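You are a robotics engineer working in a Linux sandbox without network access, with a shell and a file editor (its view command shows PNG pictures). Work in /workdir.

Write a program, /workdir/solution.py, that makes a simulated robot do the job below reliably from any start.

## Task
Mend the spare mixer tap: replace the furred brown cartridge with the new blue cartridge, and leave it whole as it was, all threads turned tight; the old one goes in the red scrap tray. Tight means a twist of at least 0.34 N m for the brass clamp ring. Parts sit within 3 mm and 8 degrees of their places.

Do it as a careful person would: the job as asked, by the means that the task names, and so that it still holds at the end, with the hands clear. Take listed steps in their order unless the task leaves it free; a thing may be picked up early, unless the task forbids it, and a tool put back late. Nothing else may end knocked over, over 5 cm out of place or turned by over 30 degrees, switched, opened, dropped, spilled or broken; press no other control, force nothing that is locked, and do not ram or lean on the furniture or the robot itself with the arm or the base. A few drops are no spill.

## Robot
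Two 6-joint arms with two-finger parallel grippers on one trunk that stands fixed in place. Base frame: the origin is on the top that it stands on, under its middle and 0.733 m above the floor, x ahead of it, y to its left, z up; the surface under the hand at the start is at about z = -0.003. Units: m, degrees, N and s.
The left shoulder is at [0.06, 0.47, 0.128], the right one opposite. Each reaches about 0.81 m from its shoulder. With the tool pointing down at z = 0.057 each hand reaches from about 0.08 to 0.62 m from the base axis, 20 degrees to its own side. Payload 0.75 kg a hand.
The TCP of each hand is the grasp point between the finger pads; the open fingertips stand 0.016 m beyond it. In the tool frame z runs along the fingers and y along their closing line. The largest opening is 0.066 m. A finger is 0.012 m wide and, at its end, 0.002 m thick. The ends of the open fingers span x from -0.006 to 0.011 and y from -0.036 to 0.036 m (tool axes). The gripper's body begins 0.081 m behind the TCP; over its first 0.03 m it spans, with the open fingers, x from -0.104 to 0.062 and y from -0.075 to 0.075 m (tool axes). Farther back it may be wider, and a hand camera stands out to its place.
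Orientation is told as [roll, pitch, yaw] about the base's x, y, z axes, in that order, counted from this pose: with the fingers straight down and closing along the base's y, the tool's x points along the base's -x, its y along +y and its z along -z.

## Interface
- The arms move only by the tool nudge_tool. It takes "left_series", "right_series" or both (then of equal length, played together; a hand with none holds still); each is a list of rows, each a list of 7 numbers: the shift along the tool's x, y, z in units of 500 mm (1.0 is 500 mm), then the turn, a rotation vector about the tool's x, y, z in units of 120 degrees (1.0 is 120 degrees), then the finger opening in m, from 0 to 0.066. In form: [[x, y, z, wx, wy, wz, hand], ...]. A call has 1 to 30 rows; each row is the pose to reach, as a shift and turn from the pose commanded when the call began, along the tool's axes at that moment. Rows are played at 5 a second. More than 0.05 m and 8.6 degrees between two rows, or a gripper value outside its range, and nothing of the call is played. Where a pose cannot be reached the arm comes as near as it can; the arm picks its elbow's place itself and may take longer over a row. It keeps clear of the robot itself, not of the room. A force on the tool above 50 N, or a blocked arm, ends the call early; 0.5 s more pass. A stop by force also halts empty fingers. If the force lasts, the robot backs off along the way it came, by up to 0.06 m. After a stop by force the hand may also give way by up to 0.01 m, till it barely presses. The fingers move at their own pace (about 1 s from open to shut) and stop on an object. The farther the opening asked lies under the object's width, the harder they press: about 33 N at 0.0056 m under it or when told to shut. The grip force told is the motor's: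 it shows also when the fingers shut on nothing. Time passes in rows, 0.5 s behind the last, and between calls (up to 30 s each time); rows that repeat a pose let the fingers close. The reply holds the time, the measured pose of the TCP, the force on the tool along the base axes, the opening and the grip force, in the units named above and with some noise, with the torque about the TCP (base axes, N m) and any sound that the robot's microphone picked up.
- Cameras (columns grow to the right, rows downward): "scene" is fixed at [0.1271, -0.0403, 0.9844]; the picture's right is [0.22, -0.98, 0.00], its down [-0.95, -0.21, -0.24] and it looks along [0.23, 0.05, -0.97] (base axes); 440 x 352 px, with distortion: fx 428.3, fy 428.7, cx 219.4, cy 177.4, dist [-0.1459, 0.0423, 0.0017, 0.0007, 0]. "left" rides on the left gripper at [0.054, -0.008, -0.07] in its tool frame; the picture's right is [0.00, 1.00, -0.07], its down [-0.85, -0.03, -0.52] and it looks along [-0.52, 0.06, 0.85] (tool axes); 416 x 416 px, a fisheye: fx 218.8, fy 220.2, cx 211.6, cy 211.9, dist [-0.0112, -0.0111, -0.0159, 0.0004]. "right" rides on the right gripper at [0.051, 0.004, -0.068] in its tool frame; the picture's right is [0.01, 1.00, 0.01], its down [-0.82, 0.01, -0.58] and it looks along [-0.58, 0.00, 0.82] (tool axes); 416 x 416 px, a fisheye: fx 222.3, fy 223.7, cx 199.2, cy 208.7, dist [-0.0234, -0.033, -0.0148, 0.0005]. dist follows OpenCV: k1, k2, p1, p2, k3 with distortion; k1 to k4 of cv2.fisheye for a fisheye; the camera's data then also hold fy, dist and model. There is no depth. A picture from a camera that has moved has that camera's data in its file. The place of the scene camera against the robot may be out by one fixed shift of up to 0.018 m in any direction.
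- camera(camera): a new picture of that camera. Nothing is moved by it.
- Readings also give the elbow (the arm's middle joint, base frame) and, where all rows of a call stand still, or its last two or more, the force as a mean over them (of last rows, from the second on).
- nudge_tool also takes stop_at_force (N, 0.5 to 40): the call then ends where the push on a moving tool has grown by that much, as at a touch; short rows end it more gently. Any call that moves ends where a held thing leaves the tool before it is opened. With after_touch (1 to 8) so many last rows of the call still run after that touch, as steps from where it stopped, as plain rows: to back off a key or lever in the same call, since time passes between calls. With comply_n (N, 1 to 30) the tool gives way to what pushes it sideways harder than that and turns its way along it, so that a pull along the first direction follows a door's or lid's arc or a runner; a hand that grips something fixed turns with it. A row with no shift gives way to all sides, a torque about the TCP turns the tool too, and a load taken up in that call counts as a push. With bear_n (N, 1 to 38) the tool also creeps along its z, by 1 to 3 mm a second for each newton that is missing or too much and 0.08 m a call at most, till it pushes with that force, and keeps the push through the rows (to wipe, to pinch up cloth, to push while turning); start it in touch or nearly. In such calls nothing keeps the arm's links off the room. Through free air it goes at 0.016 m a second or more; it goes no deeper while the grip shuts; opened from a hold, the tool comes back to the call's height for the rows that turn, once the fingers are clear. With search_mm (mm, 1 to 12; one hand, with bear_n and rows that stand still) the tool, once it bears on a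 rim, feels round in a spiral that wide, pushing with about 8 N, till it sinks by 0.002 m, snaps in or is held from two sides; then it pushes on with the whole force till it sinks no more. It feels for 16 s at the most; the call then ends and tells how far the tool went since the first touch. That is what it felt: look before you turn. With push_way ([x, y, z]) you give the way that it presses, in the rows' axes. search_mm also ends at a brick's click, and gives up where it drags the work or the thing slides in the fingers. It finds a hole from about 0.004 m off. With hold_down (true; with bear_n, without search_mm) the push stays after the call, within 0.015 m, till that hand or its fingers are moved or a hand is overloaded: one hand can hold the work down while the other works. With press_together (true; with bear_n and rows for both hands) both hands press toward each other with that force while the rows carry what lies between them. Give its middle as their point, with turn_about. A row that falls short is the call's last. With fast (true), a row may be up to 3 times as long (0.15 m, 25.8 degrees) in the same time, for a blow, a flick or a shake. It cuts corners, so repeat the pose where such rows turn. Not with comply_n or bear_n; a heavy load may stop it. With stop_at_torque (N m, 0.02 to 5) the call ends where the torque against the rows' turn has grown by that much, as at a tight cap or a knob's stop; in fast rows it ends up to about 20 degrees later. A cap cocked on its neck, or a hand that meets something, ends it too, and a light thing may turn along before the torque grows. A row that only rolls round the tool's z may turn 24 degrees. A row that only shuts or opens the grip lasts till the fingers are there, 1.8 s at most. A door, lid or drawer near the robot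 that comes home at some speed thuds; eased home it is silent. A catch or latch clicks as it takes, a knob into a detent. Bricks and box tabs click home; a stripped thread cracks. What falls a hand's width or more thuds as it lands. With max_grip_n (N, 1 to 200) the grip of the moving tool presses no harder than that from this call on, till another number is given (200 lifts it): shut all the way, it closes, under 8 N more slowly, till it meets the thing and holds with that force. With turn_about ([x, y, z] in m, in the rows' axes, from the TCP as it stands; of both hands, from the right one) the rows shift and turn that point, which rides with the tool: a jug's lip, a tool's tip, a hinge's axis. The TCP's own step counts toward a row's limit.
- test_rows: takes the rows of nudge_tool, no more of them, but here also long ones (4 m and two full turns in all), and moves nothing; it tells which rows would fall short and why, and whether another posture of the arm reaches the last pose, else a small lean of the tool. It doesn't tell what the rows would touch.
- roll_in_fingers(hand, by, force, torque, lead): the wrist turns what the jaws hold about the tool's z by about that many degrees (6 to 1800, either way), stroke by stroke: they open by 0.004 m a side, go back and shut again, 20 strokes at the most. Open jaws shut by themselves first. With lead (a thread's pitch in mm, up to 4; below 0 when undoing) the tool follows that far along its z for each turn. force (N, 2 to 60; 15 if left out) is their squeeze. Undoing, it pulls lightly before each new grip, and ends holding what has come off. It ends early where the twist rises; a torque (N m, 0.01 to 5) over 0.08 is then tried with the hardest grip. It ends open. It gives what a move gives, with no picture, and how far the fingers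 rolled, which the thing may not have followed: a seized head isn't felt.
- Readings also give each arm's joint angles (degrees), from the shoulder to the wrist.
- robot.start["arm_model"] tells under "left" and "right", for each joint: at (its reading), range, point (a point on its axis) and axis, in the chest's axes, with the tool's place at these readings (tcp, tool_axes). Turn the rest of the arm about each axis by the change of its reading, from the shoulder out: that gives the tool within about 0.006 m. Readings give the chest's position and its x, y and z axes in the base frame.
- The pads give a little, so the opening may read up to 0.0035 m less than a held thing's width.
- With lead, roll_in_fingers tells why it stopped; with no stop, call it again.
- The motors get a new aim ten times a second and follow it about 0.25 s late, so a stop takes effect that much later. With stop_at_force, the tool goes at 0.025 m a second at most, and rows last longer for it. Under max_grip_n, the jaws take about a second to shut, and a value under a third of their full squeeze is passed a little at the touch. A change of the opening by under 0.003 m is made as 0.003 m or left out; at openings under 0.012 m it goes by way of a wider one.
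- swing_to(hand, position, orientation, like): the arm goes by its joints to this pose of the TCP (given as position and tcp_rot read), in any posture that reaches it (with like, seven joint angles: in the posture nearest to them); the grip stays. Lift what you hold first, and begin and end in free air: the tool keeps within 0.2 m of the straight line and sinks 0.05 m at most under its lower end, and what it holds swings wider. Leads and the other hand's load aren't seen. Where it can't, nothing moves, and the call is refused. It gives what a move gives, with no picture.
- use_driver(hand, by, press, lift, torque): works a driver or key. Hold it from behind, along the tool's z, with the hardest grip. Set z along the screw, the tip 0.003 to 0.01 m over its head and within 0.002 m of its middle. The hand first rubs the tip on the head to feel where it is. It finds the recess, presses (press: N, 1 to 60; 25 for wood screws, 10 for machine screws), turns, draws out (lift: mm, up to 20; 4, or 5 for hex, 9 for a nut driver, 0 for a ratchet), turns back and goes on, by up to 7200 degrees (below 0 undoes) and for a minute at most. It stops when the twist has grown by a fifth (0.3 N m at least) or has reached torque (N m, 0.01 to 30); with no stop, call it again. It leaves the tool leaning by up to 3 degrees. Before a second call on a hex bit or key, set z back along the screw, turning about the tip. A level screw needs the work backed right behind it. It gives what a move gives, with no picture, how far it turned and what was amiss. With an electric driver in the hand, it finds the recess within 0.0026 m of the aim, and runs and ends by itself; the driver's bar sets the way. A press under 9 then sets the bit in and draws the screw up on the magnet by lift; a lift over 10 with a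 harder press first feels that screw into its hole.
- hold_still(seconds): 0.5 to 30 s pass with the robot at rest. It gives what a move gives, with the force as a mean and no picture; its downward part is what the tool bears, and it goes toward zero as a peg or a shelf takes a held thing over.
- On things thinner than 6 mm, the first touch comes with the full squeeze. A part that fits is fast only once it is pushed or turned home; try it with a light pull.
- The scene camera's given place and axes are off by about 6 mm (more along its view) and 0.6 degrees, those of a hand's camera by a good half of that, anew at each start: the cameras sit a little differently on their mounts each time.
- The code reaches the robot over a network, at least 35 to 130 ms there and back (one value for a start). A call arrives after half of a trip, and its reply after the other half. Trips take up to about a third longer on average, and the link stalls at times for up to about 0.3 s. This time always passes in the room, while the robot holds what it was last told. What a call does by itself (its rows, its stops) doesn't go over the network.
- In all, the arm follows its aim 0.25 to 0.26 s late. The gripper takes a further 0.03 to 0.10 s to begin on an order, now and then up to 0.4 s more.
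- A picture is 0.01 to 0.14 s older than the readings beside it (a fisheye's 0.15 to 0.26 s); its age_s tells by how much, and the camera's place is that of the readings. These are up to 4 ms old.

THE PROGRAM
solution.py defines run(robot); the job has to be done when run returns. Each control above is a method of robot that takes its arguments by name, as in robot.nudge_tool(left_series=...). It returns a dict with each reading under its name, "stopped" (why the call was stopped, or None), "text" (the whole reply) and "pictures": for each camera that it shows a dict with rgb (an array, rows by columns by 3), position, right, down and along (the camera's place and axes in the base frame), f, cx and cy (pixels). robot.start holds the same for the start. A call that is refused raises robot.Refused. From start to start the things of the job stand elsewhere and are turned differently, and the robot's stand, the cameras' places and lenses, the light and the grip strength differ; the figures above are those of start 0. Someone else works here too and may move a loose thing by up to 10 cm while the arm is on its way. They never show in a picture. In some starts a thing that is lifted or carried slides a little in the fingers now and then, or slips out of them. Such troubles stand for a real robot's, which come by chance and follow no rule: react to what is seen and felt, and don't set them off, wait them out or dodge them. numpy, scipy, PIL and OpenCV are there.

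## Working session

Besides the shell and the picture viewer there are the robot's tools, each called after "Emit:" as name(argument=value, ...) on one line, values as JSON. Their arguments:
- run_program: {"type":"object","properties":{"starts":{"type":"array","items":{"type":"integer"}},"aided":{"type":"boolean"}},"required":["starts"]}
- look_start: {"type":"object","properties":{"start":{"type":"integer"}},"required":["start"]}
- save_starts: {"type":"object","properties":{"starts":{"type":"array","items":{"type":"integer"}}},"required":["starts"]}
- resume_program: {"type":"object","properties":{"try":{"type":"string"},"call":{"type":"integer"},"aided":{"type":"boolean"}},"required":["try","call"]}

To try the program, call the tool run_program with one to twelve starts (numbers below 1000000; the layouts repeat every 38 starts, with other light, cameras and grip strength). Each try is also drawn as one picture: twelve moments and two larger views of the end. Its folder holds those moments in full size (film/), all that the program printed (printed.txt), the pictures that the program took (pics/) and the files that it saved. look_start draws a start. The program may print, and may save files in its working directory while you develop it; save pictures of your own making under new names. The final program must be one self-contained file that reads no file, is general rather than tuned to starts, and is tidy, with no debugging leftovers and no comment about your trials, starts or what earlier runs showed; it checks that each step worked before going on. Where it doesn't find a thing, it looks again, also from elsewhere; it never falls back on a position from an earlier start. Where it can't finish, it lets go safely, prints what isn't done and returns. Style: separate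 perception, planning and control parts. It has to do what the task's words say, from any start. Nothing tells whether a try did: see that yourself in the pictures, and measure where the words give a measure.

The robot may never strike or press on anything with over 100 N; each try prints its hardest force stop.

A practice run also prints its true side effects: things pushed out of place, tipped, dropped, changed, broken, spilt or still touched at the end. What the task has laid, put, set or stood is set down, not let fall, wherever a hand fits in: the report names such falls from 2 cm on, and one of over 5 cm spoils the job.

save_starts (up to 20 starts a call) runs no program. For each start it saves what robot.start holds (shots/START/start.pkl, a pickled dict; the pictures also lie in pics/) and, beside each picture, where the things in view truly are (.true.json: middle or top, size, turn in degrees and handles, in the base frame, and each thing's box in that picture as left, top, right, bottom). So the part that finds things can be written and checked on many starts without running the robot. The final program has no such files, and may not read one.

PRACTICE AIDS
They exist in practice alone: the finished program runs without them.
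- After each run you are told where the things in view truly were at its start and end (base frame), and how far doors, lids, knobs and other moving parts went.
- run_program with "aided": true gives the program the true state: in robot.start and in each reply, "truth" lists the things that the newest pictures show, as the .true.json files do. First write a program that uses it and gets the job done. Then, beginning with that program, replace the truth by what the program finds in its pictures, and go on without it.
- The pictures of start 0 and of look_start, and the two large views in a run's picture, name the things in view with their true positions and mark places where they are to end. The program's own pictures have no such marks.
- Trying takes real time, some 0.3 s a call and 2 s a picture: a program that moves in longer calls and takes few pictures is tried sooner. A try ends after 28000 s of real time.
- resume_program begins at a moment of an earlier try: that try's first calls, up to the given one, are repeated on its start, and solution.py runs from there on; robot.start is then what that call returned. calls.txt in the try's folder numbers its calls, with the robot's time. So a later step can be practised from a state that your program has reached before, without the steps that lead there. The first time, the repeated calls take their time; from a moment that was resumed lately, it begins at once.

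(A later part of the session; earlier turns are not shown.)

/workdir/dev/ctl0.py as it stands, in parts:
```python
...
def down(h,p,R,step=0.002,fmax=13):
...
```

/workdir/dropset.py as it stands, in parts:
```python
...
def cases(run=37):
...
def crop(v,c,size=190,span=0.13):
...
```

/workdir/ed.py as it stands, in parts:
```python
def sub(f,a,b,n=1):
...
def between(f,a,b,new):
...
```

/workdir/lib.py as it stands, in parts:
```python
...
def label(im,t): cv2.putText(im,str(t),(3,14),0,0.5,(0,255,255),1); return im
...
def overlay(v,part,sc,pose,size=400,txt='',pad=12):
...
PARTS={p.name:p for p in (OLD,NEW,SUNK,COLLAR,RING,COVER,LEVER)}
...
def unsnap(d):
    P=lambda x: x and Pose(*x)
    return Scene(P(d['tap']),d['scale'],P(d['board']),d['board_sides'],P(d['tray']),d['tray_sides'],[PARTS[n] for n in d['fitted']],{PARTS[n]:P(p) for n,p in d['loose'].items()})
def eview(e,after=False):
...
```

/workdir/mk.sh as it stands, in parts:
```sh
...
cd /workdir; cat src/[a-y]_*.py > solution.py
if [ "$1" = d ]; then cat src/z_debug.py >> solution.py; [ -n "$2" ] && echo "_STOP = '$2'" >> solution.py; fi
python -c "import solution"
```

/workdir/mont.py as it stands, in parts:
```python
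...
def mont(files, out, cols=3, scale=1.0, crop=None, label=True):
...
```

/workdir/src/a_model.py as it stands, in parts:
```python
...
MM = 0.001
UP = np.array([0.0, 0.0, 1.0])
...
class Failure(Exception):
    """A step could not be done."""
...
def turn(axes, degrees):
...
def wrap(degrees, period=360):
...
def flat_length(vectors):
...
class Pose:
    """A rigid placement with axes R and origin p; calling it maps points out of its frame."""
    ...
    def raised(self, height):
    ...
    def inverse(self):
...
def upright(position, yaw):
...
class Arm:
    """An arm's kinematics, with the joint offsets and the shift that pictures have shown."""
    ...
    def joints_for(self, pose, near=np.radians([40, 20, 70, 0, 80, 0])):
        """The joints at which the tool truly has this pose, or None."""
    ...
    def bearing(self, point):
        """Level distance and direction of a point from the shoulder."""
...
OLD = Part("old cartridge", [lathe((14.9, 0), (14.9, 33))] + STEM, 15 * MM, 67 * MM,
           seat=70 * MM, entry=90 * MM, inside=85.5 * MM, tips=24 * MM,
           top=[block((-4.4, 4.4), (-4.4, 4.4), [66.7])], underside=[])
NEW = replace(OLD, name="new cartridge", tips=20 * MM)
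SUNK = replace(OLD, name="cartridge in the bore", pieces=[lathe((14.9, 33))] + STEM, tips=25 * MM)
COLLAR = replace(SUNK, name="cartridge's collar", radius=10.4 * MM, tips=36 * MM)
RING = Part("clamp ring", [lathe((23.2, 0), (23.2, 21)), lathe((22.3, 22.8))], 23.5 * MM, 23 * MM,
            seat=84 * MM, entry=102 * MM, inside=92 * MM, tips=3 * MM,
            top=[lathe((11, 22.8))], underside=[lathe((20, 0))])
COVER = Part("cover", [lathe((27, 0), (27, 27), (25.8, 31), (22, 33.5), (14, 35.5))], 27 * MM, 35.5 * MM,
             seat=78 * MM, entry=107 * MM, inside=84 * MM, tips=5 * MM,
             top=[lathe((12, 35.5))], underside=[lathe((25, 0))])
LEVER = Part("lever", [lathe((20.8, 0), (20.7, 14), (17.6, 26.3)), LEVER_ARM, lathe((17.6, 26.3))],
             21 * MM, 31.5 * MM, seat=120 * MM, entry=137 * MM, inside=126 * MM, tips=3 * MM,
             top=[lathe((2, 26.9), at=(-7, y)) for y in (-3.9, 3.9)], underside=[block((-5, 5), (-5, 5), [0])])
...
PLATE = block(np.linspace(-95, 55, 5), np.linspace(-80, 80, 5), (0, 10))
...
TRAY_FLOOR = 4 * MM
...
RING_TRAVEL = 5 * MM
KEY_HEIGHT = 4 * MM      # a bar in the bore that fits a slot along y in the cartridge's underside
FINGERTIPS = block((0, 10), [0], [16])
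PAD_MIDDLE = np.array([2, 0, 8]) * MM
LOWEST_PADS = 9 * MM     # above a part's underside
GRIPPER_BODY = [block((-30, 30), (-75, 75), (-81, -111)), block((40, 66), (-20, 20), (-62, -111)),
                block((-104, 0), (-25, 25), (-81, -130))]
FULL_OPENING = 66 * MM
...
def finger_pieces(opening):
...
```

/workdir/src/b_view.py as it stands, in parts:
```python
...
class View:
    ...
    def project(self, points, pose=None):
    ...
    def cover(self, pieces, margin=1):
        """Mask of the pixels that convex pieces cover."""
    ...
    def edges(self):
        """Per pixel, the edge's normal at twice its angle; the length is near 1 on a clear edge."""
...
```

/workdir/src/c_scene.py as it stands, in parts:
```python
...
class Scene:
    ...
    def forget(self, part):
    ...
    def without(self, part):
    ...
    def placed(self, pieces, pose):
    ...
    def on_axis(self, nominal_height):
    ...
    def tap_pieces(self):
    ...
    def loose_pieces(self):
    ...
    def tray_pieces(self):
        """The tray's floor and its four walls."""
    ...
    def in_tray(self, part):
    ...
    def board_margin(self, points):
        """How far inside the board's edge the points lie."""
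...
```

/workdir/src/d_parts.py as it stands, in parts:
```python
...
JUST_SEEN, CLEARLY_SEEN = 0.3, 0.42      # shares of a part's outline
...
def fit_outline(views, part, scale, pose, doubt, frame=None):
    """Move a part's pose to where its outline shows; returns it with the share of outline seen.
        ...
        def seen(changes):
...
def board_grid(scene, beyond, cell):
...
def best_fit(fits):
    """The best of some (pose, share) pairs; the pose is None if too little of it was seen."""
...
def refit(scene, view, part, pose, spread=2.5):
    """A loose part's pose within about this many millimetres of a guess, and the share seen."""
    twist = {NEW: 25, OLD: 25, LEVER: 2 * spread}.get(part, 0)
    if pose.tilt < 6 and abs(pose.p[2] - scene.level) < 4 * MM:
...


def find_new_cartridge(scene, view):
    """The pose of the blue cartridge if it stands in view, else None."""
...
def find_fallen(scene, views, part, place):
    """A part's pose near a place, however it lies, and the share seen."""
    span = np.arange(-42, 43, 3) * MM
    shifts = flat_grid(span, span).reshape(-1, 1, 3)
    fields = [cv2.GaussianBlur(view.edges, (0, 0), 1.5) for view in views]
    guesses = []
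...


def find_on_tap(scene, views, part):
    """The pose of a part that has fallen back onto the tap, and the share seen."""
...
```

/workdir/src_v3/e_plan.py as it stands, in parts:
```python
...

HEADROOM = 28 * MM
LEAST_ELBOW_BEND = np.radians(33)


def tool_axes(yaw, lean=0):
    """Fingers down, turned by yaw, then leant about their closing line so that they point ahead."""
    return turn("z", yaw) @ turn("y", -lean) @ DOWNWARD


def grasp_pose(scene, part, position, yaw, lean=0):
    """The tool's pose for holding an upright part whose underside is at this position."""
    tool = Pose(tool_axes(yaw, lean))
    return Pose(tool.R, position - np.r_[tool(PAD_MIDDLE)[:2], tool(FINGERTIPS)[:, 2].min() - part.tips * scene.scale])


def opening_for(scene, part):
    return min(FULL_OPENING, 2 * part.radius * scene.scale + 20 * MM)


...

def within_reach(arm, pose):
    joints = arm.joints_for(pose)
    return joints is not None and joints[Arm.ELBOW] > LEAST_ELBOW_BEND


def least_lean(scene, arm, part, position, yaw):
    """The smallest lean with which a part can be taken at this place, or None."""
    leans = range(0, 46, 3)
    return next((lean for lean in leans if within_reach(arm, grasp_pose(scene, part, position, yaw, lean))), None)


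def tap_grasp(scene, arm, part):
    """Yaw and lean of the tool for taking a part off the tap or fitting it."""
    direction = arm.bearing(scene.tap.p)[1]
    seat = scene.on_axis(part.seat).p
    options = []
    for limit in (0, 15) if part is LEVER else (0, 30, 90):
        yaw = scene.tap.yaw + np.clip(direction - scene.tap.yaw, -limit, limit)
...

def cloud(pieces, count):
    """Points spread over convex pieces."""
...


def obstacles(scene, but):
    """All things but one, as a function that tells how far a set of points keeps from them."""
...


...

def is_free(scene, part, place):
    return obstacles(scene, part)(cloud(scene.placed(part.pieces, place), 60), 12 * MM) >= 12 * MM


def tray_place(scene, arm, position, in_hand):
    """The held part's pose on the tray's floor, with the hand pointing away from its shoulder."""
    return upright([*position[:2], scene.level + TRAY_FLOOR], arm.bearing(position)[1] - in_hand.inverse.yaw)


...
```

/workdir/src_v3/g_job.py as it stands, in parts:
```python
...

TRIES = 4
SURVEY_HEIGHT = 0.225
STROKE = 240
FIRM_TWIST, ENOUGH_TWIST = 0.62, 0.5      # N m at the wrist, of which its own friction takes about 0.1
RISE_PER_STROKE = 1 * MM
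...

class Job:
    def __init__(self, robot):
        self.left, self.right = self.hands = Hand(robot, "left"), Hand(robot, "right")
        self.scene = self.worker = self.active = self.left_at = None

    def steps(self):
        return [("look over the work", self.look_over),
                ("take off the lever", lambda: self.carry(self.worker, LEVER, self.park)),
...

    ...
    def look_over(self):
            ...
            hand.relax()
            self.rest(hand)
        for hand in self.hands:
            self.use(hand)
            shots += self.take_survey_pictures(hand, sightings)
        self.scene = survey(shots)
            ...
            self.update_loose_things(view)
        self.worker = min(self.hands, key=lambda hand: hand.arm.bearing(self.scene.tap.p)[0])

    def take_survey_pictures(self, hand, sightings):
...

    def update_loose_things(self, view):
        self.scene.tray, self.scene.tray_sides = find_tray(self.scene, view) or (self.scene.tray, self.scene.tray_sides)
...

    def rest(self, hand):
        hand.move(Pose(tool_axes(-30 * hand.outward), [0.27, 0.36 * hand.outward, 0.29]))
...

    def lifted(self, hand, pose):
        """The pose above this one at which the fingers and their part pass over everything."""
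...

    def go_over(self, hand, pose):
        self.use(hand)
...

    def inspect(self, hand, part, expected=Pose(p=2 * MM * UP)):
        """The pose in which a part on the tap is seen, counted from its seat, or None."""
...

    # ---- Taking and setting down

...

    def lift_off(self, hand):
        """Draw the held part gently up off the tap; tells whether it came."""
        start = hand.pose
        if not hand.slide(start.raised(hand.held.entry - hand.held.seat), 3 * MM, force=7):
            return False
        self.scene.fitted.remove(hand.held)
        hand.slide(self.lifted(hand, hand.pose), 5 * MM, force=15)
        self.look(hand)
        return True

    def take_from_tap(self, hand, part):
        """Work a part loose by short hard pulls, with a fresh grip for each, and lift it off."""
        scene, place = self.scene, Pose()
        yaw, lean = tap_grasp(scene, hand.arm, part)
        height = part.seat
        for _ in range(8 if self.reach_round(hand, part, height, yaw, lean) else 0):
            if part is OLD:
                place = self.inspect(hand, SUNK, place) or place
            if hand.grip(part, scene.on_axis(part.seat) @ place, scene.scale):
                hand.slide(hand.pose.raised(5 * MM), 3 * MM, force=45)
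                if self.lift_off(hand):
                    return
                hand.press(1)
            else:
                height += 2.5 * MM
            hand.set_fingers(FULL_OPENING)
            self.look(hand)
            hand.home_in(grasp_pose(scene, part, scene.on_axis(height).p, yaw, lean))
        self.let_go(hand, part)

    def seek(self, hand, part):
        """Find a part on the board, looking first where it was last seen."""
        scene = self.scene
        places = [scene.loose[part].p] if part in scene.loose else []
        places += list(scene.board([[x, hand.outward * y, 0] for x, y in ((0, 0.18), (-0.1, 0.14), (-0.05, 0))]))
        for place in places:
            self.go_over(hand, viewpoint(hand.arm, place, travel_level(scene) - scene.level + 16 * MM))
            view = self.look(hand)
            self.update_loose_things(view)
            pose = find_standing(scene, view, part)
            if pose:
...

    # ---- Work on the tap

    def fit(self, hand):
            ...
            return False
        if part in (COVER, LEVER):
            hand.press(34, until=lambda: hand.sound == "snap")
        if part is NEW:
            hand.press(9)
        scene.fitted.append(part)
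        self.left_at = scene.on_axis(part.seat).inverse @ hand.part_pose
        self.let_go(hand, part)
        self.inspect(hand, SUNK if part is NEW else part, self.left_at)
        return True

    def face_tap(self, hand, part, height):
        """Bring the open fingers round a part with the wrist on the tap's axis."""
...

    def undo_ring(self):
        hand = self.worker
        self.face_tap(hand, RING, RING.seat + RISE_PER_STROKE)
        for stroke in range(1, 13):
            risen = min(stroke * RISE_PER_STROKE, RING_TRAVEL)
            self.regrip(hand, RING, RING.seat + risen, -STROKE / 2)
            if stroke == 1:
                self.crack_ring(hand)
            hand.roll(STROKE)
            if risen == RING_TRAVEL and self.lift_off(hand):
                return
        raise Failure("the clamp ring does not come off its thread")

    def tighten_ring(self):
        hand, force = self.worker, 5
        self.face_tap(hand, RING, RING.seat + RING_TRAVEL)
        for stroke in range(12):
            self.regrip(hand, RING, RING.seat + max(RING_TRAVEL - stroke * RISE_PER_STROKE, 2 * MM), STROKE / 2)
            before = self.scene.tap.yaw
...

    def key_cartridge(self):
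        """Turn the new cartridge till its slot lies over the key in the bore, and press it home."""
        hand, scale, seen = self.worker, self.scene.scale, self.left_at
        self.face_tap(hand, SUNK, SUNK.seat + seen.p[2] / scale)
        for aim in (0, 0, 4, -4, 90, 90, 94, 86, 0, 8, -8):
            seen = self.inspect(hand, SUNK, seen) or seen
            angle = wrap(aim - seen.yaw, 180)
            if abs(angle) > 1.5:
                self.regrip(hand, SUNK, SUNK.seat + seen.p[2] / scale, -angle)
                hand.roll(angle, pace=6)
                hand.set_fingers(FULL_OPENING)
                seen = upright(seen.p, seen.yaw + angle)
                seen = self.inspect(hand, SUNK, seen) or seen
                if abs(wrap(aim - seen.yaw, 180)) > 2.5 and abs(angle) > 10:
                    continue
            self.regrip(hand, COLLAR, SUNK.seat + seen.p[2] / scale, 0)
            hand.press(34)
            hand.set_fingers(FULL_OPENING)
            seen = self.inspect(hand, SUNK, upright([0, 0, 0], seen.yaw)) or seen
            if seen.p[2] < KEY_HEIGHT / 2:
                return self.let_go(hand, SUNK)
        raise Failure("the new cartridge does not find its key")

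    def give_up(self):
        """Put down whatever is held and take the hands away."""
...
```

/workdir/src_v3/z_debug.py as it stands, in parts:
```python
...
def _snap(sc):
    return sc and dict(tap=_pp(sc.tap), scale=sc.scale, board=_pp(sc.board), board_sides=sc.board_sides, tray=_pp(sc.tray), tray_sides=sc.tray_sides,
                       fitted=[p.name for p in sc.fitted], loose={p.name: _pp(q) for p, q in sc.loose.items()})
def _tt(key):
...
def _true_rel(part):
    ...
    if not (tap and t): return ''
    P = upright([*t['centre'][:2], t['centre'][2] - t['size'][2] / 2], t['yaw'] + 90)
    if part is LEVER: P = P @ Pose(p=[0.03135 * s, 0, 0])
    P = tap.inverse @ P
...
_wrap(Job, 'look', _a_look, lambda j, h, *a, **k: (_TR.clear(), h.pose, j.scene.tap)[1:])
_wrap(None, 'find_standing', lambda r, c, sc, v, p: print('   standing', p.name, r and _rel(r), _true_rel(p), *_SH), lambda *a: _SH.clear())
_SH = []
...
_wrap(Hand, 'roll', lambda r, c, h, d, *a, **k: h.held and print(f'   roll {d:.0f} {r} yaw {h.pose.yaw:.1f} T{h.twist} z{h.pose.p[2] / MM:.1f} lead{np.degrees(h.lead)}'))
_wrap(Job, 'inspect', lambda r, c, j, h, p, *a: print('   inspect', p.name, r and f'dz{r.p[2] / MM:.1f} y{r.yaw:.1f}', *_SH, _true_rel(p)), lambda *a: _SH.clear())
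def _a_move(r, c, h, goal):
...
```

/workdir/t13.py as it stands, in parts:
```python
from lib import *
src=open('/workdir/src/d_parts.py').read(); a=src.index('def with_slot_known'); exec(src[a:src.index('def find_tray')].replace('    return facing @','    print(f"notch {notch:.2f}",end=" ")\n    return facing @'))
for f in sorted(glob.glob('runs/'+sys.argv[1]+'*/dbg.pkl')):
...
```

```bash
cd /workdir && python - <<'E'
from ed import *
sub('d_parts.py','twist = {NEW: 25, OLD: 25, LEVER: 2 * spread}.get(part, 0)','twist = spread * {NEW: 5, OLD: 5, LEVER: 2}.get(part, 0)')
between('e_plan.py','HEADROOM = 28','def tool_axes','''HEADROOM = 28 * MM
LEAST_ELBOW_BEND, LEAST_WRIST_BEND = np.radians([33, 15])
EASY_LEAN, MOST_LEAN = 30, 47
FIT, STAND_UP, LAY_DOWN, SHIFT = range(4)      # what a grasp on a loose part is good for


''')
between('e_plan.py','def grasp_pose','def opening_for','''def grasp_pose(scene, part, position, yaw, lean=0):
    """The tool's pose for holding an upright part whose underside is at this position."""
    tool = Pose(tool_axes(yaw, lean))
    pads = tool(PAD_MIDDLE)
    height = max(LOWEST_PADS, part.tips * scene.scale + pads[2] - tool(FINGERTIPS)[:, 2].min())
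    return Pose(tool.R, position + height * UP - pads)


''')
between('e_plan.py','def within_reach','def cloud(','''def within_reach(arm, pose):
    joints = arm.joints_for(pose)
    return (joints is not None and joints[Arm.ELBOW] > LEAST_ELBOW_BEND and joints[Arm.WRIST] > LEAST_WRIST_BEND
            and np.abs(arm.limits - joints).min() > np.radians(10))


def tap_grasp(scene, arm, part):
    """Yaw and lean of the tool for taking a part off the tap or fitting it."""
    direction = arm.bearing(scene.tap.p)[1]
    for lean, limit in itertools.product(range(0, MOST_LEAN, 3), (0, 15) if part is LEVER else (0, 30, 90)):
        yaw = scene.tap.yaw + np.clip(direction - scene.tap.yaw, -limit, limit)
        if within_reach(arm, grasp_pose(scene, part, scene.on_axis(part.seat).p, yaw, lean)):
            return yaw, lean
    raise Failure(f"the {part.name} is out of reach")


''')
between('e_plan.py','def obstacles(','def is_free(','''def obstacles(scene, but, floor=-1.0):
    """All things but one, above a floor, as a function that tells how far some points keep from them."""
    rise, along = np.meshgrid(np.arange(0, 0.28, 0.01), np.arange(-0.35, 0.35, 0.01))
    leaflet = np.stack([scene.board_sides[0] + 20 * MM + 0.6 * rise, along, rise], -1).reshape(-1, 3)
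    others = scene.without(but)
    pieces = others.tap_pieces() + others.loose_pieces() + scene.tray_pieces() + scene.placed([PLATE], scene.tap)
    things = np.vstack([cloud(pieces, 1000), scene.board(leaflet)])
    tree = cKDTree(things[things[:, 2] > floor])
    return lambda points, enough: min(enough, tree.query(points, distance_upper_bound=enough)[0].min())


def gripper_points(scene, part):
    return np.vstack([cloud(finger_pieces(opening_for(scene, part)) + GRIPPER_BODY, 40), *GRIPPER_BODY])


def safe_tilt(part):
    """The tilt from which a part that is let go surely settles upright."""
    return 8 if part.height > 2 * part.radius else 25


def suits_lever(spin, slant, purpose):
    """Whether a grasp keeps clear of the lever's arm, and has it level when the lever is laid down."""
    off_arm = abs(wrap(spin - 90, 180))
    if purpose == LAY_DOWN and off_arm > 15:
        return False
    return abs(slant) >= 66 if off_arm < 50 else not EASY_LEAN < abs(slant) < 135


def grasp_choices(scene, arm, part, purpose):
    """The tool's spins about a part's axis and its slants against that axis that serve a purpose."""
    spins = range(0, 360, 15)
    if purpose == FIT:
        yaw, lean = tap_grasp(scene, arm, part)
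        spins = {LEVER: [yaw - scene.tap.yaw], NEW: [spin for spin in spins if abs(wrap(spin, 90)) <= 15]}.get(part, spins)
        return list(itertools.product(spins, range(lean, max(lean, EASY_LEAN) + 1, 3)))
    limit = MOST_LEAN + {STAND_UP: safe_tilt(part), LAY_DOWN: 90, SHIFT: 180}[purpose]
    return [(spin, slant) for spin in spins for slant in range(-180, 180, 3)
            if abs(slant) <= limit and (part is not LEVER or suits_lever(spin, slant, purpose))]


def best_grasp(scene, arm, part, pose, purpose):
    """The roomiest and straightest grasp on a loose part, as the tool's pose in the part's frame, or None."""
    floor = scene.body(part, pose)[:, 2].min()
    room, gripper = obstacles(scene, part, floor + 3 * MM), gripper_points(scene, part)
    corners = np.vstack([FINGERTIPS + [0, side * opening_for(scene, part), 0] for side in (-0.5, 0.5)] + GRIPPER_BODY)
    options = []
    for spin, slant in grasp_choices(scene, arm, part, purpose):
        grasp = grasp_pose(scene, part, 0, spin, slant)
        tool = pose @ grasp
        lean, cant = 180 - tool.tilt, abs(np.degrees(np.arcsin(tool.R[2, 1])))
        if lean <= MOST_LEAN and cant < 25 and tool(corners)[:, 2].min() > floor + 2 * MM:
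            clear = room(tool(gripper), 18 * MM)
            if clear > 3 * MM:
                options.append((clear / MM - 0.01 * abs(tool.yaw) - 0.08 * abs(slant) - 0.12 * lean - 0.2 * cant, grasp))
    return next((grasp for grasp in by_merit(options) if within_reach(arm, pose @ grasp)), None)


def by_merit(options):
    return [option for _, option in sorted(options, key=lambda pair: -pair[0])]


def release_pose(scene, part, in_hand):
    """A held part's pose when it is set down at the origin: as nearly upright as the tool's lean allows."""
    spin = in_hand.inverse.yaw
    slant = np.degrees(np.arctan2(-in_hand.R[0, 2], -in_hand.R[2, 2]))
    beyond = abs(slant) - MOST_LEAN - 5
    if beyond <= safe_tilt(part):
        tilt = np.clip(abs(slant) - EASY_LEAN, 0, safe_tilt(part))
    else:
        tilt = 90 if beyond <= 90 and (part is not LEVER or abs(wrap(spin - 90, 180)) < 23) else 180
    pose = Pose(turn("zy", [-spin, np.copysign(tilt, slant)]))
    return pose.raised(-scene.body(part, pose)[:, 2].min())


def at_rest(pose, level):
    """The pose that a part takes when it is let go on a surface."""
    return upright([*pose.p[:2], level], pose.yaw) if pose.tilt < 45 else pose


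def parking_place(scene, arm, part, in_hand, fitter):
    """A held part's pose at a free place on the board, from where it can go on its way to the fitter's arm."""
    room, release = obstacles(scene, part), release_pose(scene, part, in_hand)
    gripper = (release @ in_hand.inverse)(gripper_points(scene, part))
    body = cloud(scene.placed(part.pieces, release), 60)
    purpose = (FIT, STAND_UP, LAY_DOWN)[round(release.tilt / 90)]
    taker = fitter if purpose == FIT else arm
    options = []
    for spot in board_grid(scene, -part.radius - 12 * MM, 12 * MM).reshape(-1, 3):
        distances = np.array([arm.bearing(spot)[0], taker.bearing(spot)[0]])
        if distances.min() < 0.24 or distances.max() > 0.62 or flat_length(spot) < 0.2 or room([spot], 1) < 35 * MM:
            continue
        merit = (0.2 * min(scene.board_margin(spot), 55 * MM) - 0.02 * flat_length(spot - scene.tap.p)
                 - 0.1 * max(0, distances.max() - 0.48))
        for yaw in range(-180, 180, 30):
            frame = upright(spot, yaw)
            clear = min(room(frame(body), 35 * MM), 2 * room(frame(gripper), 20 * MM))
            if clear > 12 * MM:
                options.append((merit + clear - 0.02 * MM * abs(yaw), frame @ release))
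    places = (pose for pose in by_merit(options) if within_reach(arm, pose @ in_hand.inverse))
    places = list(itertools.islice(places, 0, 300, 5))
    if not places:
        raise Failure(f"there is no free place for the {part.name}")
    return next((pose for pose in places if best_grasp(scene, taker, part, at_rest(pose, scene.level), purpose)),
                places[0])


''')

# ---------- job
between('g_job.py','TRIES = 4','STROKE = 240','''TRIES = 4
SURVEY_HEIGHT = 0.225
SEARCH_HEIGHT = 0.2
''')
between('g_job.py','class Job:','    def steps(self)','''class Job:
    def __init__(self, robot):
        self.robot = robot
        self.left, self.right = self.hands = Hand(robot, "left"), Hand(robot, "right")
        self.scene = self.worker = self.active = self.first_overview = None

''')
sub('g_job.py','''            self.rest(hand)
        for hand in self.hands:
            self.use(hand)''','''            self.rest(hand)
        self.first_overview = self.overview()
        for hand in self.hands:
            self.use(hand)''')
sub('g_job.py','''        self.worker = min(self.hands, key=lambda hand: hand.arm.bearing(self.scene.tap.p)[0])
''','''        self.worker = self.hands_near(self.scene.tap.p)[0]
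        for place in board_grid(self.scene, -50 * MM, 0.12).reshape(-1, 3):
            if self.scene.tray and NEW in self.scene.loose:
                return
            self.look_at(place)
        raise Failure(f"the {'new cartridge' if self.scene.tray else 'scrap tray'} was not found")

    def overview(self):
        """A picture of the fixed camera with both arms out of its way."""
        self.use(None)
        self.robot.hold_still(seconds=0.5)
        return self.robot.camera(camera="scene")["pictures"]["scene"]
''')
between('g_job.py','    def update_loose_things','    def rest(self','''    def look_at(self, place, aside=0):
        """Look at a place from above with the nearer hand."""
        hand = self.hands_near(place)[0]
        self.go_over(hand, viewpoint(hand.arm, place, self.scene.level + SEARCH_HEIGHT - place[2], aside))
        view = self.look(hand)
        self.update_loose_things(view)
        return view

    def update_loose_things(self, view):
        scene = self.scene
        scene.tray, scene.tray_sides = find_tray(scene, view) or (scene.tray, scene.tray_sides)
        if NEW not in [*scene.fitted, self.left.held, self.right.held]:
            pose = find_new_cartridge(scene, view)
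            if pose:
                scene.loose[NEW] = pose

    def still_there(self, view, part):
        """Tells whether a loose part shows near its known pose, and corrects that."""
        fits = [refit(self.scene, view, part, self.scene.loose[part])]
        if fits[0][1] < CLEARLY_SEEN:
            fits.append(refit(self.scene, view, part, self.scene.loose[part], 6))
        pose = best_fit(fits)[0]
        if pose:
            self.scene.loose[part] = pose
        return bool(pose)

    def sightings(self, part, last):
        """Look for a part in one likely place after the other, and tell what each shows."""
        scene = self.scene

        def views_of(place):
            return [self.look_at(place, aside) for aside in (-0.075, 0.075)]

        def search(place):
            views = views_of(place)
            for other, pose in scene.without(part).loose.items():
                if flat_length(pose.p - place) < 60 * MM and not any(self.still_there(view, other) for view in views):
                    scene.forget(other)
            return find_fallen(scene.without(part), views, part, place)

        if last:
            yield search(last.p)
        yield find_on_tap(scene, views_of(scene.on_axis(part.entry).p), part)
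        for place in changed_places(scene, self.first_overview, self.overview())[:8]:
            yield search(place)

    def seek(self, part):
        """Make sure where a part is that is not known to sit on the tap."""
        scene, fits = self.scene, []
        last = scene.loose.get(part)
        if last and self.still_there(self.look_at(last.p), part):
            return
        for fit in self.sightings(part, last):
            fits.append(fit)
            if fit[1] >= CLEARLY_SEEN:
                break
        pose = best_fit(fits)[0]
        if pose is None:
            raise Failure(f"the {part.name} was not found")
        scene.forget(part)
        if flat_length(pose.p - scene.tap.p) < 15 * MM:
            scene.fitted[part] = scene.on_axis(part.seat).inverse @ pose
        else:
            scene.loose[part] = pose

    def hands_near(self, place):
        return sorted(self.hands, key=lambda hand: hand.arm.bearing(place)[0])

''')
between('g_job.py','    def lifted(self','    def go_over(self','''    def lifted(self, hand, pose, extra=0):
        """The pose above this one at which the fingers and their part pass over everything."""
        if hand.held and 180 - hand.in_hand.tilt > EASY_LEAN + 5:
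            extra = 45 * MM
        height = max(0, travel_level(self.scene) + extra - pose(hand.tip)[2]) if self.scene else 0
        if height > 0.25 * hand.arm.bearing(pose.p)[0] and within_reach(hand.arm, pose.raised(height)):
            return pose.raised(height)
        return hand.over(pose, height)

    def rise(self, hand, extra=0):
        above = self.lifted(hand, hand.pose, extra)
        if hand.height_above(above) < -4 * MM:
            hand.move(above)

''')
between('g_job.py','    def inspect(self','    # ---- Taking','''    def back_off(self, mishap):
        """Open the fingers that have lost a part and lift them over wherever it may stand."""
        print(f"Note: {mishap}.")
        self.active.set_fingers(FULL_OPENING)
        self.rise(self.active, 50 * MM)

    def inspect(self, hand, part):
        """Correct how a part sits on the tap from a picture; tells whether it was seen."""
        scene = self.scene
        shape, doubt = part, (0.5, 0.5, 3, 0.7, 0.7, 5 if part is LEVER else 0)
        if part in (OLD, NEW):
            shape, doubt = SUNK, (0.7, 0.7, 5, 1.5, 1.5, 12)
        view, seat = self.look(hand), scene.on_axis(part.seat)
        pose, share = fit_outline([view], shape, scene.scale, seat @ scene.fitted[part], doubt)
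        if share > JUST_SEEN:
            scene.fitted[part] = seat.inverse @ pose
        return share > JUST_SEEN

    def height_of(self, part):
        """The nominal height at which a part sits on the tap."""
        return part.seat + self.scene.fitted[part].p[2] / self.scene.scale

''')
between('g_job.py','    def lift_off(self','    # ---- Work on the tap','''    def lift_off(self, hand):
        """Draw the held part gently up off the tap; tells whether it came."""
        part = hand.held
        offset = self.scene.fitted.pop(part)
        if not hand.slide(hand.pose.raised(part.entry - part.seat), 3 * MM, force=7 if part is RING else 12):
            self.scene.fitted[part] = offset
            return False
        hand.slide(self.lifted(hand, hand.pose), 5 * MM, force=15)
        self.look(hand)
        return True

    def take_from_tap(self, hand, part):
        """Work a part loose by short hard pulls, with a fresh grip for each, and lift it off."""
        scene, height = self.scene, self.height_of(part)
        yaw, lean = tap_grasp(scene, hand.arm, part)
        for _ in range(8 if self.reach_round(hand, part, height, yaw, lean) else 0):
            if part in (OLD, NEW):
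                self.inspect(hand, part)
            if hand.grip(part, scene.on_axis(part.seat) @ scene.fitted[part], scene.scale):
                hand.slide(hand.pose.raised(5 * MM), 3 * MM, force=45)
                if self.lift_off(hand):
                    return
                hand.press(1)
            else:
                height += 2.5 * MM
            hand.set_fingers(FULL_OPENING)
            self.look(hand)
            hand.home_in(grasp_pose(scene, part, scene.on_axis(height).p, yaw, lean))
        self.let_go(hand, part)
        self.rise(hand)
        scene.forget(part)

    def take_loose(self, fitter, part):
        """Pick a loose part up, or, if it lies badly for that, bring it a step nearer to standing free."""
        pose = self.scene.loose[part]
        for purpose in (FIT, STAND_UP, LAY_DOWN, SHIFT):
            for hand in [fitter] if purpose == FIT else self.hands_near(pose.p):
                grasp = best_grasp(self.scene, hand.arm, part, pose, purpose)
                if grasp:
                    if self.pick_up(hand, part, grasp) and purpose != FIT:
                        self.park(hand, fitter)
                    return
        raise Failure(f"the {part.name} lies where no hand can take it")

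    def pick_up(self, hand, part, grasp):
        """Shut the fingers on a loose part, watching it on the way; tells whether they hold it."""
        scene = self.scene

        def goal():
            return scene.loose[part] @ grasp

        hand.set_fingers(opening_for(scene, part))
        self.go_over(hand, goal())
        if not self.still_there(self.look(hand), part):
            return False
        hand.move(hand.over(goal(), scene.body(part, scene.loose[part])[:, 2].max() + 15 * MM - goal()(hand.tip)[2]))
        if not self.still_there(self.look(hand), part):
            return False
        hand.settle(goal(), 1 * MM)
        if hand.slide(goal(), 5 * MM, force=8) or hand.height_above(goal()) < 3 * MM:
            view = self.look(hand)
            if self.still_there(view, part):
                hand.home_in(goal())
                pose = scene.loose[part]
                if hand.grip(part, with_slot_known(view, scene.scale, pose) if part is NEW else pose, scene.scale):
                    scene.forget(part)
                    return True
        self.let_go(hand, part)
        return False

    def set_down(self, hand, place):
        """Lower the held part onto a place and let go, if it gets there; tells whether it did."""
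        scene, part = self.scene, hand.held
        hand.move(hand.over(place @ hand.in_hand.inverse, 30 * MM))
        self.look(hand)
        goal = place @ hand.in_hand.inverse
        hand.settle(goal, 3 * MM)
        hand.slide(goal.raised(-15 * MM), 3 * MM)
        if abs(hand.height_above(goal)) > 8 * MM:
            self.rise(hand)
            return False
        scene.loose[part] = at_rest(hand.part_pose, scene.body(part, place)[:, 2].min())
        self.let_go(hand, part)
        return True

    def park(self, hand, fitter=None):
        """Set the held part down on the board; tells whether it is then seen there."""
        scene, part = self.scene, hand.held
        for _ in range(TRIES):
            place = parking_place(scene, hand.arm, part, hand.in_hand, (fitter or hand).arm)
            self.go_over(hand, place @ hand.in_hand.inverse)
            self.update_loose_things(self.look(hand))
            if is_free(scene, part, place) and self.set_down(hand, place):
                return self.still_there(self.look(hand), part)
        raise Failure(f"the {part.name} could not be set down")

    def scrap(self, hand):
        """Set the held part down in the tray; tells whether it is then seen there."""
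        scene, part = self.scene, hand.held
        for _ in range(TRIES):
            before = scene.tray.p
            self.go_over(hand, tray_place(scene, hand.arm, hand.in_hand) @ hand.in_hand.inverse)
            self.update_loose_things(self.look(hand))
            if flat_length(scene.tray.p - before) < 10 * MM:
                return (self.set_down(hand, tray_place(scene, hand.arm, hand.in_hand))
                        and self.still_there(self.look(hand), part) and scene.in_tray(part))
        return False

    def carry(self, hand, part, deliver):
        """Take a part from wherever it is and deliver it, starting again after a mishap."""
        scene = self.scene
        for _ in range(3 * TRIES):
            try:
                if not hand.held:
                    if part not in scene.fitted:
                        self.seek(part)
                    if part is OLD and scene.in_tray(part):
                        return
                    (self.take_from_tap if part in scene.fitted else self.take_loose)(hand, part)
                if hand.held and deliver(hand):
                    return
            except Dropped as mishap:
                self.back_off(mishap)
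                scene.forget(part)
        raise Failure(f"the {part.name} could not be brought to its place")

''')
sub('e_plan.py','''def tray_place(scene, arm, position, in_hand):
    """The held part's pose on the tray's floor, with the hand pointing away from its shoulder."""
    return upright([*position[:2], scene.level + TRAY_FLOOR], arm.bearing(position)[1] - in_hand.inverse.yaw)''',
'''def tray_place(scene, arm, in_hand):
    """The held part's pose on the tray's floor, with the hand pointing away from its shoulder."""
    return upright(scene.tray(TRAY_FLOOR * UP), arm.bearing(scene.tray.p)[1] - in_hand.inverse.yaw)''')
between('g_job.py','''        if part in (COVER, LEVER):
            hand.press(34''','    def face_tap','''        if part in (COVER, LEVER):
            hand.press(40, until=lambda: hand.sound == "snap")
        if part is NEW:
            hand.press(9)
        scene.fitted[part] = scene.on_axis(part.seat).inverse @ hand.part_pose
        self.let_go(hand, part)
        self.inspect(hand, part)
        return part not in (COVER, LEVER) or hand.sound == "snap"

''')
between('g_job.py','    def undo_ring(self','    def tighten_ring','''    def undo_ring(self):
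        hand = self.worker
        self.face_tap(hand, RING, RING.seat + RISE_PER_STROKE)
        for stroke in range(1, 13):
            risen = min(stroke * RISE_PER_STROKE, RING_TRAVEL)
            self.regrip(hand, RING, RING.seat + risen, -STROKE / 2)
            if stroke == 1:
                self.crack_ring(hand)
            try:
                hand.roll(STROKE)
                if risen == RING_TRAVEL and self.lift_off(hand):
                    return
            except Dropped as mishap:
                if RING not in self.scene.fitted:
                    return self.back_off(mishap)
        raise Failure("the clamp ring does not come off its thread")

''')
between('g_job.py','    def key_cartridge(self','    def give_up','''    def key_cartridge(self):
        """Turn the new cartridge till its slot lies over the key in the bore, and press it home."""
        hand, fitted = self.worker, self.scene.fitted
        self.face_tap(hand, SUNK, self.height_of(NEW))
        self.inspect(hand, NEW)
        for aim in (0, 0, 4, -4, 90, 90, 94, 86, 0, 8, -8):
            angle = wrap(aim - fitted[NEW].yaw, 180)
            if abs(angle) > 1.5:
                self.regrip(hand, SUNK, self.height_of(NEW), -angle)
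                hand.roll(angle, pace=6)
                hand.set_fingers(FULL_OPENING)
                fitted[NEW] = upright(fitted[NEW].p, fitted[NEW].yaw + angle)
                self.inspect(hand, NEW)
                if abs(wrap(aim - fitted[NEW].yaw, 180)) > 2.5 and abs(angle) > 10:
                    continue
            self.regrip(hand, COLLAR, self.height_of(NEW), 0)
            hand.press(34)
            hand.set_fingers(FULL_OPENING)
            fitted[NEW] = upright(KEY_HEIGHT / 2 * UP, fitted[NEW].yaw)
            if self.inspect(hand, NEW) and fitted[NEW].p[2] < 0.6 * KEY_HEIGHT:
                return self.let_go(hand, SUNK)
        raise Failure("the new cartridge does not find its key")

''')
# ---------- debug
sub('z_debug.py',"_wrap(None, 'find_standing', lambda r, c, sc, v, p: print('   standing', p.name, r and _rel(r), _true_rel(p), *_SH), lambda *a: _SH.clear())",
"""_wrap(Job, 'still_there', lambda r, c, j, v, p: print('   still', p.name, r, _rel(j.scene.loose[p]), _true_rel(p), *_SH), lambda *a: _SH.clear())
_wrap(None, 'find_new_cartridge', lambda r, c, sc, v: r and print('   new', _rel(r), _true_rel(NEW), *_SH), lambda *a: _SH.clear())
def _a_found(r, c, sc, vs, p, place=None):
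    print('   FALLEN' if place is not None else '   ONTAP', f'#{len(_LOG) - 1}', p.name, '' if place is None else _rel(Pose(p=place)), '->', r[0] and _rel(r[0]), f'{r[1]:.2f}', _true_rel(p))
    _LOG[-1].update(search=(p.name, place, _snap(sc)))
_wrap(None, 'find_fallen', _a_found); _wrap(None, 'find_on_tap', _a_found)
_wrap(None, 'changed_places', lambda r, c, sc, *a: print('   changed', *[np.round(sc.tap.inverse(p)[:2] / sc.scale / MM) for p in r]))
_wrap(Job, 'pick_up', None, lambda j, h, p, g: print('   PICK', h.side, p.name, f'spin {g.yaw:.0f} slant {180 - g.tilt:.0f}', np.degrees(h.arm.joints_for(j.scene.loose[p] @ g))))
_wrap(None, 'parking_place', lambda r, c, sc, arm, p, ih, *a: print('   PLACE', _rel(r), np.degrees(arm.joints_for(r @ ih.inverse)), f'{time.process_time() - c:.1f}s'), lambda *a: time.process_time())""")
sub('z_debug.py',"print('   inspect', p.name, r and f'dz{r.p[2] / MM:.1f} y{r.yaw:.1f}', *_SH","print('   inspect', p.name, r, f'dz{j.scene.fitted[p].p[2] / MM:.1f} y{j.scene.fitted[p].yaw:.1f}', *_SH")
sub('z_debug.py',"fitted=[p.name for p in sc.fitted]","fitted={p.name: _pp(q) for p, q in sc.fitted.items()}")
sub('z_debug.py',"""    P = upright([*t['centre'][:2], t['centre'][2] - t['size'][2] / 2], t['yaw'] + 90)
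""","""    if t['tilt'] > 12: return f'TRUE centre {tap.inverse(t["centre"]) / s / MM} y{t["yaw"] + 90 - tap.yaw:.0f} t{t["tilt"]}'
    P = upright([*t['centre'][:2], t['centre'][2] - t['size'][2] / 2], t['yaw'] + 90)
""")
sub('d_parts.py','''    """A part's pose near a place, however it lies, and the share seen."""
''','''    """A part's pose near a place, however it lies, and the share seen."""
    for view in views:
        view.edges[view.cover(scene.tap_pieces() + scene.loose_pieces(), 2)] = 0
''')
s=open('lib.py').read().replace("[PARTS[n] for n in d['fitted']]","{PARTS[n]:(P(d['fitted'][n]) if isinstance(d['fitted'],dict) else Pose()) for n in d['fitted']}"); open('lib.py','w').write(s)
E
./mk.sh d; cat > t14.py <<'E'
from dropset import *
from multiprocessing import Pool
C=sorted(cases(),key=lambda c:c[1].name)
def f(i):
    s,part,es,t=C[i]; sc=unsnap(es[-1]['scene_after']); vs=[eview(e,True) for e in es]; c=np.array(t['centre'])
    if any(v.hidden[tuple(np.clip(v.project(c),0,415).astype(int)[::-1])] for v in vs): return None
    t0=time.time(); pose,sh=find_fallen(sc,vs,part,c+[0.015,-0.01,0]); v=vs[0]
    b=pose and sc.body(part,Pose()); 
    print(s,part.name,t['tilt'],'->',pose and f'{pose.tilt:.0f} {(pose((b.min(0)+b.max(0))/2)-c)/MM}',f'{sh:.2f} {time.time()-t0:.0f}s',flush=True)
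    return overlay(v,part,sc.scale,pose,220,f"{s} t{t['tilt']} {pose.tilt:.0f} {sh:.2f}") if pose else label(crop(v,c,220)[0],f"{s} none {sh:.2f}")
with Pool(2) as p: ims=[i for i in p.map(f,range(len(C)),1) if i is not None]
mont(ims,'v/f1.png',6)
E
OMP_NUM_THREADS=1 OPENBLAS_NUM_THREADS=1 python t14.py
```

```text
15 clamp ring 180 -> 173 [-1.31  0.88 -4.93] 0.55 4s
14 clamp ring 90 -> 89 [-0.17 -0.29 -5.36] 0.39 4s
16 clamp ring 0 -> 1 [ 4.05  2.1  -5.63] 0.69 3s
17 clamp ring 0 -> 6 [-0.65 -2.05 -3.11] 0.68 3s
19 clamp ring 0 -> 1 [ 0.44  0.56 -1.44] 0.75 3s
18 clamp ring 180 -> 158 [-3.03 -1.4   0.02] 0.52 4s
21 clamp ring 180 -> 177 [ 4.16 -3.94 -7.49] 0.45 4s
14 cover 22 -> 23 [ 0.16 -2.03 -0.92] 0.42 4s
15 cover 0 -> 22 [5.86 0.05 0.17] 0.35 4s
17 cover 131 -> 128 [-1.31 -0.5  -0.17] 0.39 4s
18 cover 90 -> 83 [-5.62 -8.22 -5.1 ] 0.41 3s
19 cover 0 -> 2 [0.59 0.56 2.33] 0.45 4s
21 cover 159 -> 163 [ 2.58 -5.03  2.29] 0.50 4s
14 lever 8 -> 11 [-2.   -1.82 -6.58] 0.41 9s
15 lever 90 -> 88 [ 17.21 -55.57  -3.81] 0.38 8s
16 lever 176 -> None 0.29 3s
17 lever 176 -> 177 [-0.95 -1.93 -1.08] 0.44 8s
18 lever 176 -> 177 [-0.44 -0.24  2.02] 0.49 8s
19 lever 0 -> None 0.21 2s
14 new cartridge 90 -> 91 [ 0.04 -1.58 -2.72] 0.46 3s
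15 new cartridge 90 -> 89 [-0.09 -3.74  4.36] 0.60 3s
21 lever 0 -> 1 [ 0.96 -2.88 -2.05] 0.43 9s
16 new cartridge 90 -> 88 [ 3.64  3.37 -4.3 ] 0.58 3s
17 new cartridge 123 -> 124 [-1.28 -1.33 -4.11] 0.55 3s
18 new cartridge 90 -> 86 [-2.56 -0.49  1.38] 0.59 3s
19 new cartridge 90 -> 86 [-1.15  2.64 -0.96] 0.60 3s
21 new cartridge 90 -> 89 [-1.41 -4.03  3.73] 0.61 3s
14 old cartridge 90 -> 145 [ -8.53 -51.02  -2.86] 0.35 3s
15 old cartridge 90 -> 91 [-2.38 -1.26  3.17] 0.34 3s
16 old cartridge 90 -> 88 [ 4.91 -2.18 -8.77] 0.31 3s
17 old cartridge 90 -> 92 [ 0.47  0.16 -1.22] 0.46 3s
18 old cartridge 90 -> 156 [-33.43 -16.7   17.44] 0.45 3s
19 old cartridge 90 -> 90 [0.65 0.76 0.49] 0.51 3s
21 old cartridge 90 -> 93 [ 0.79 -2.11  1.48] 0.42 3s
```

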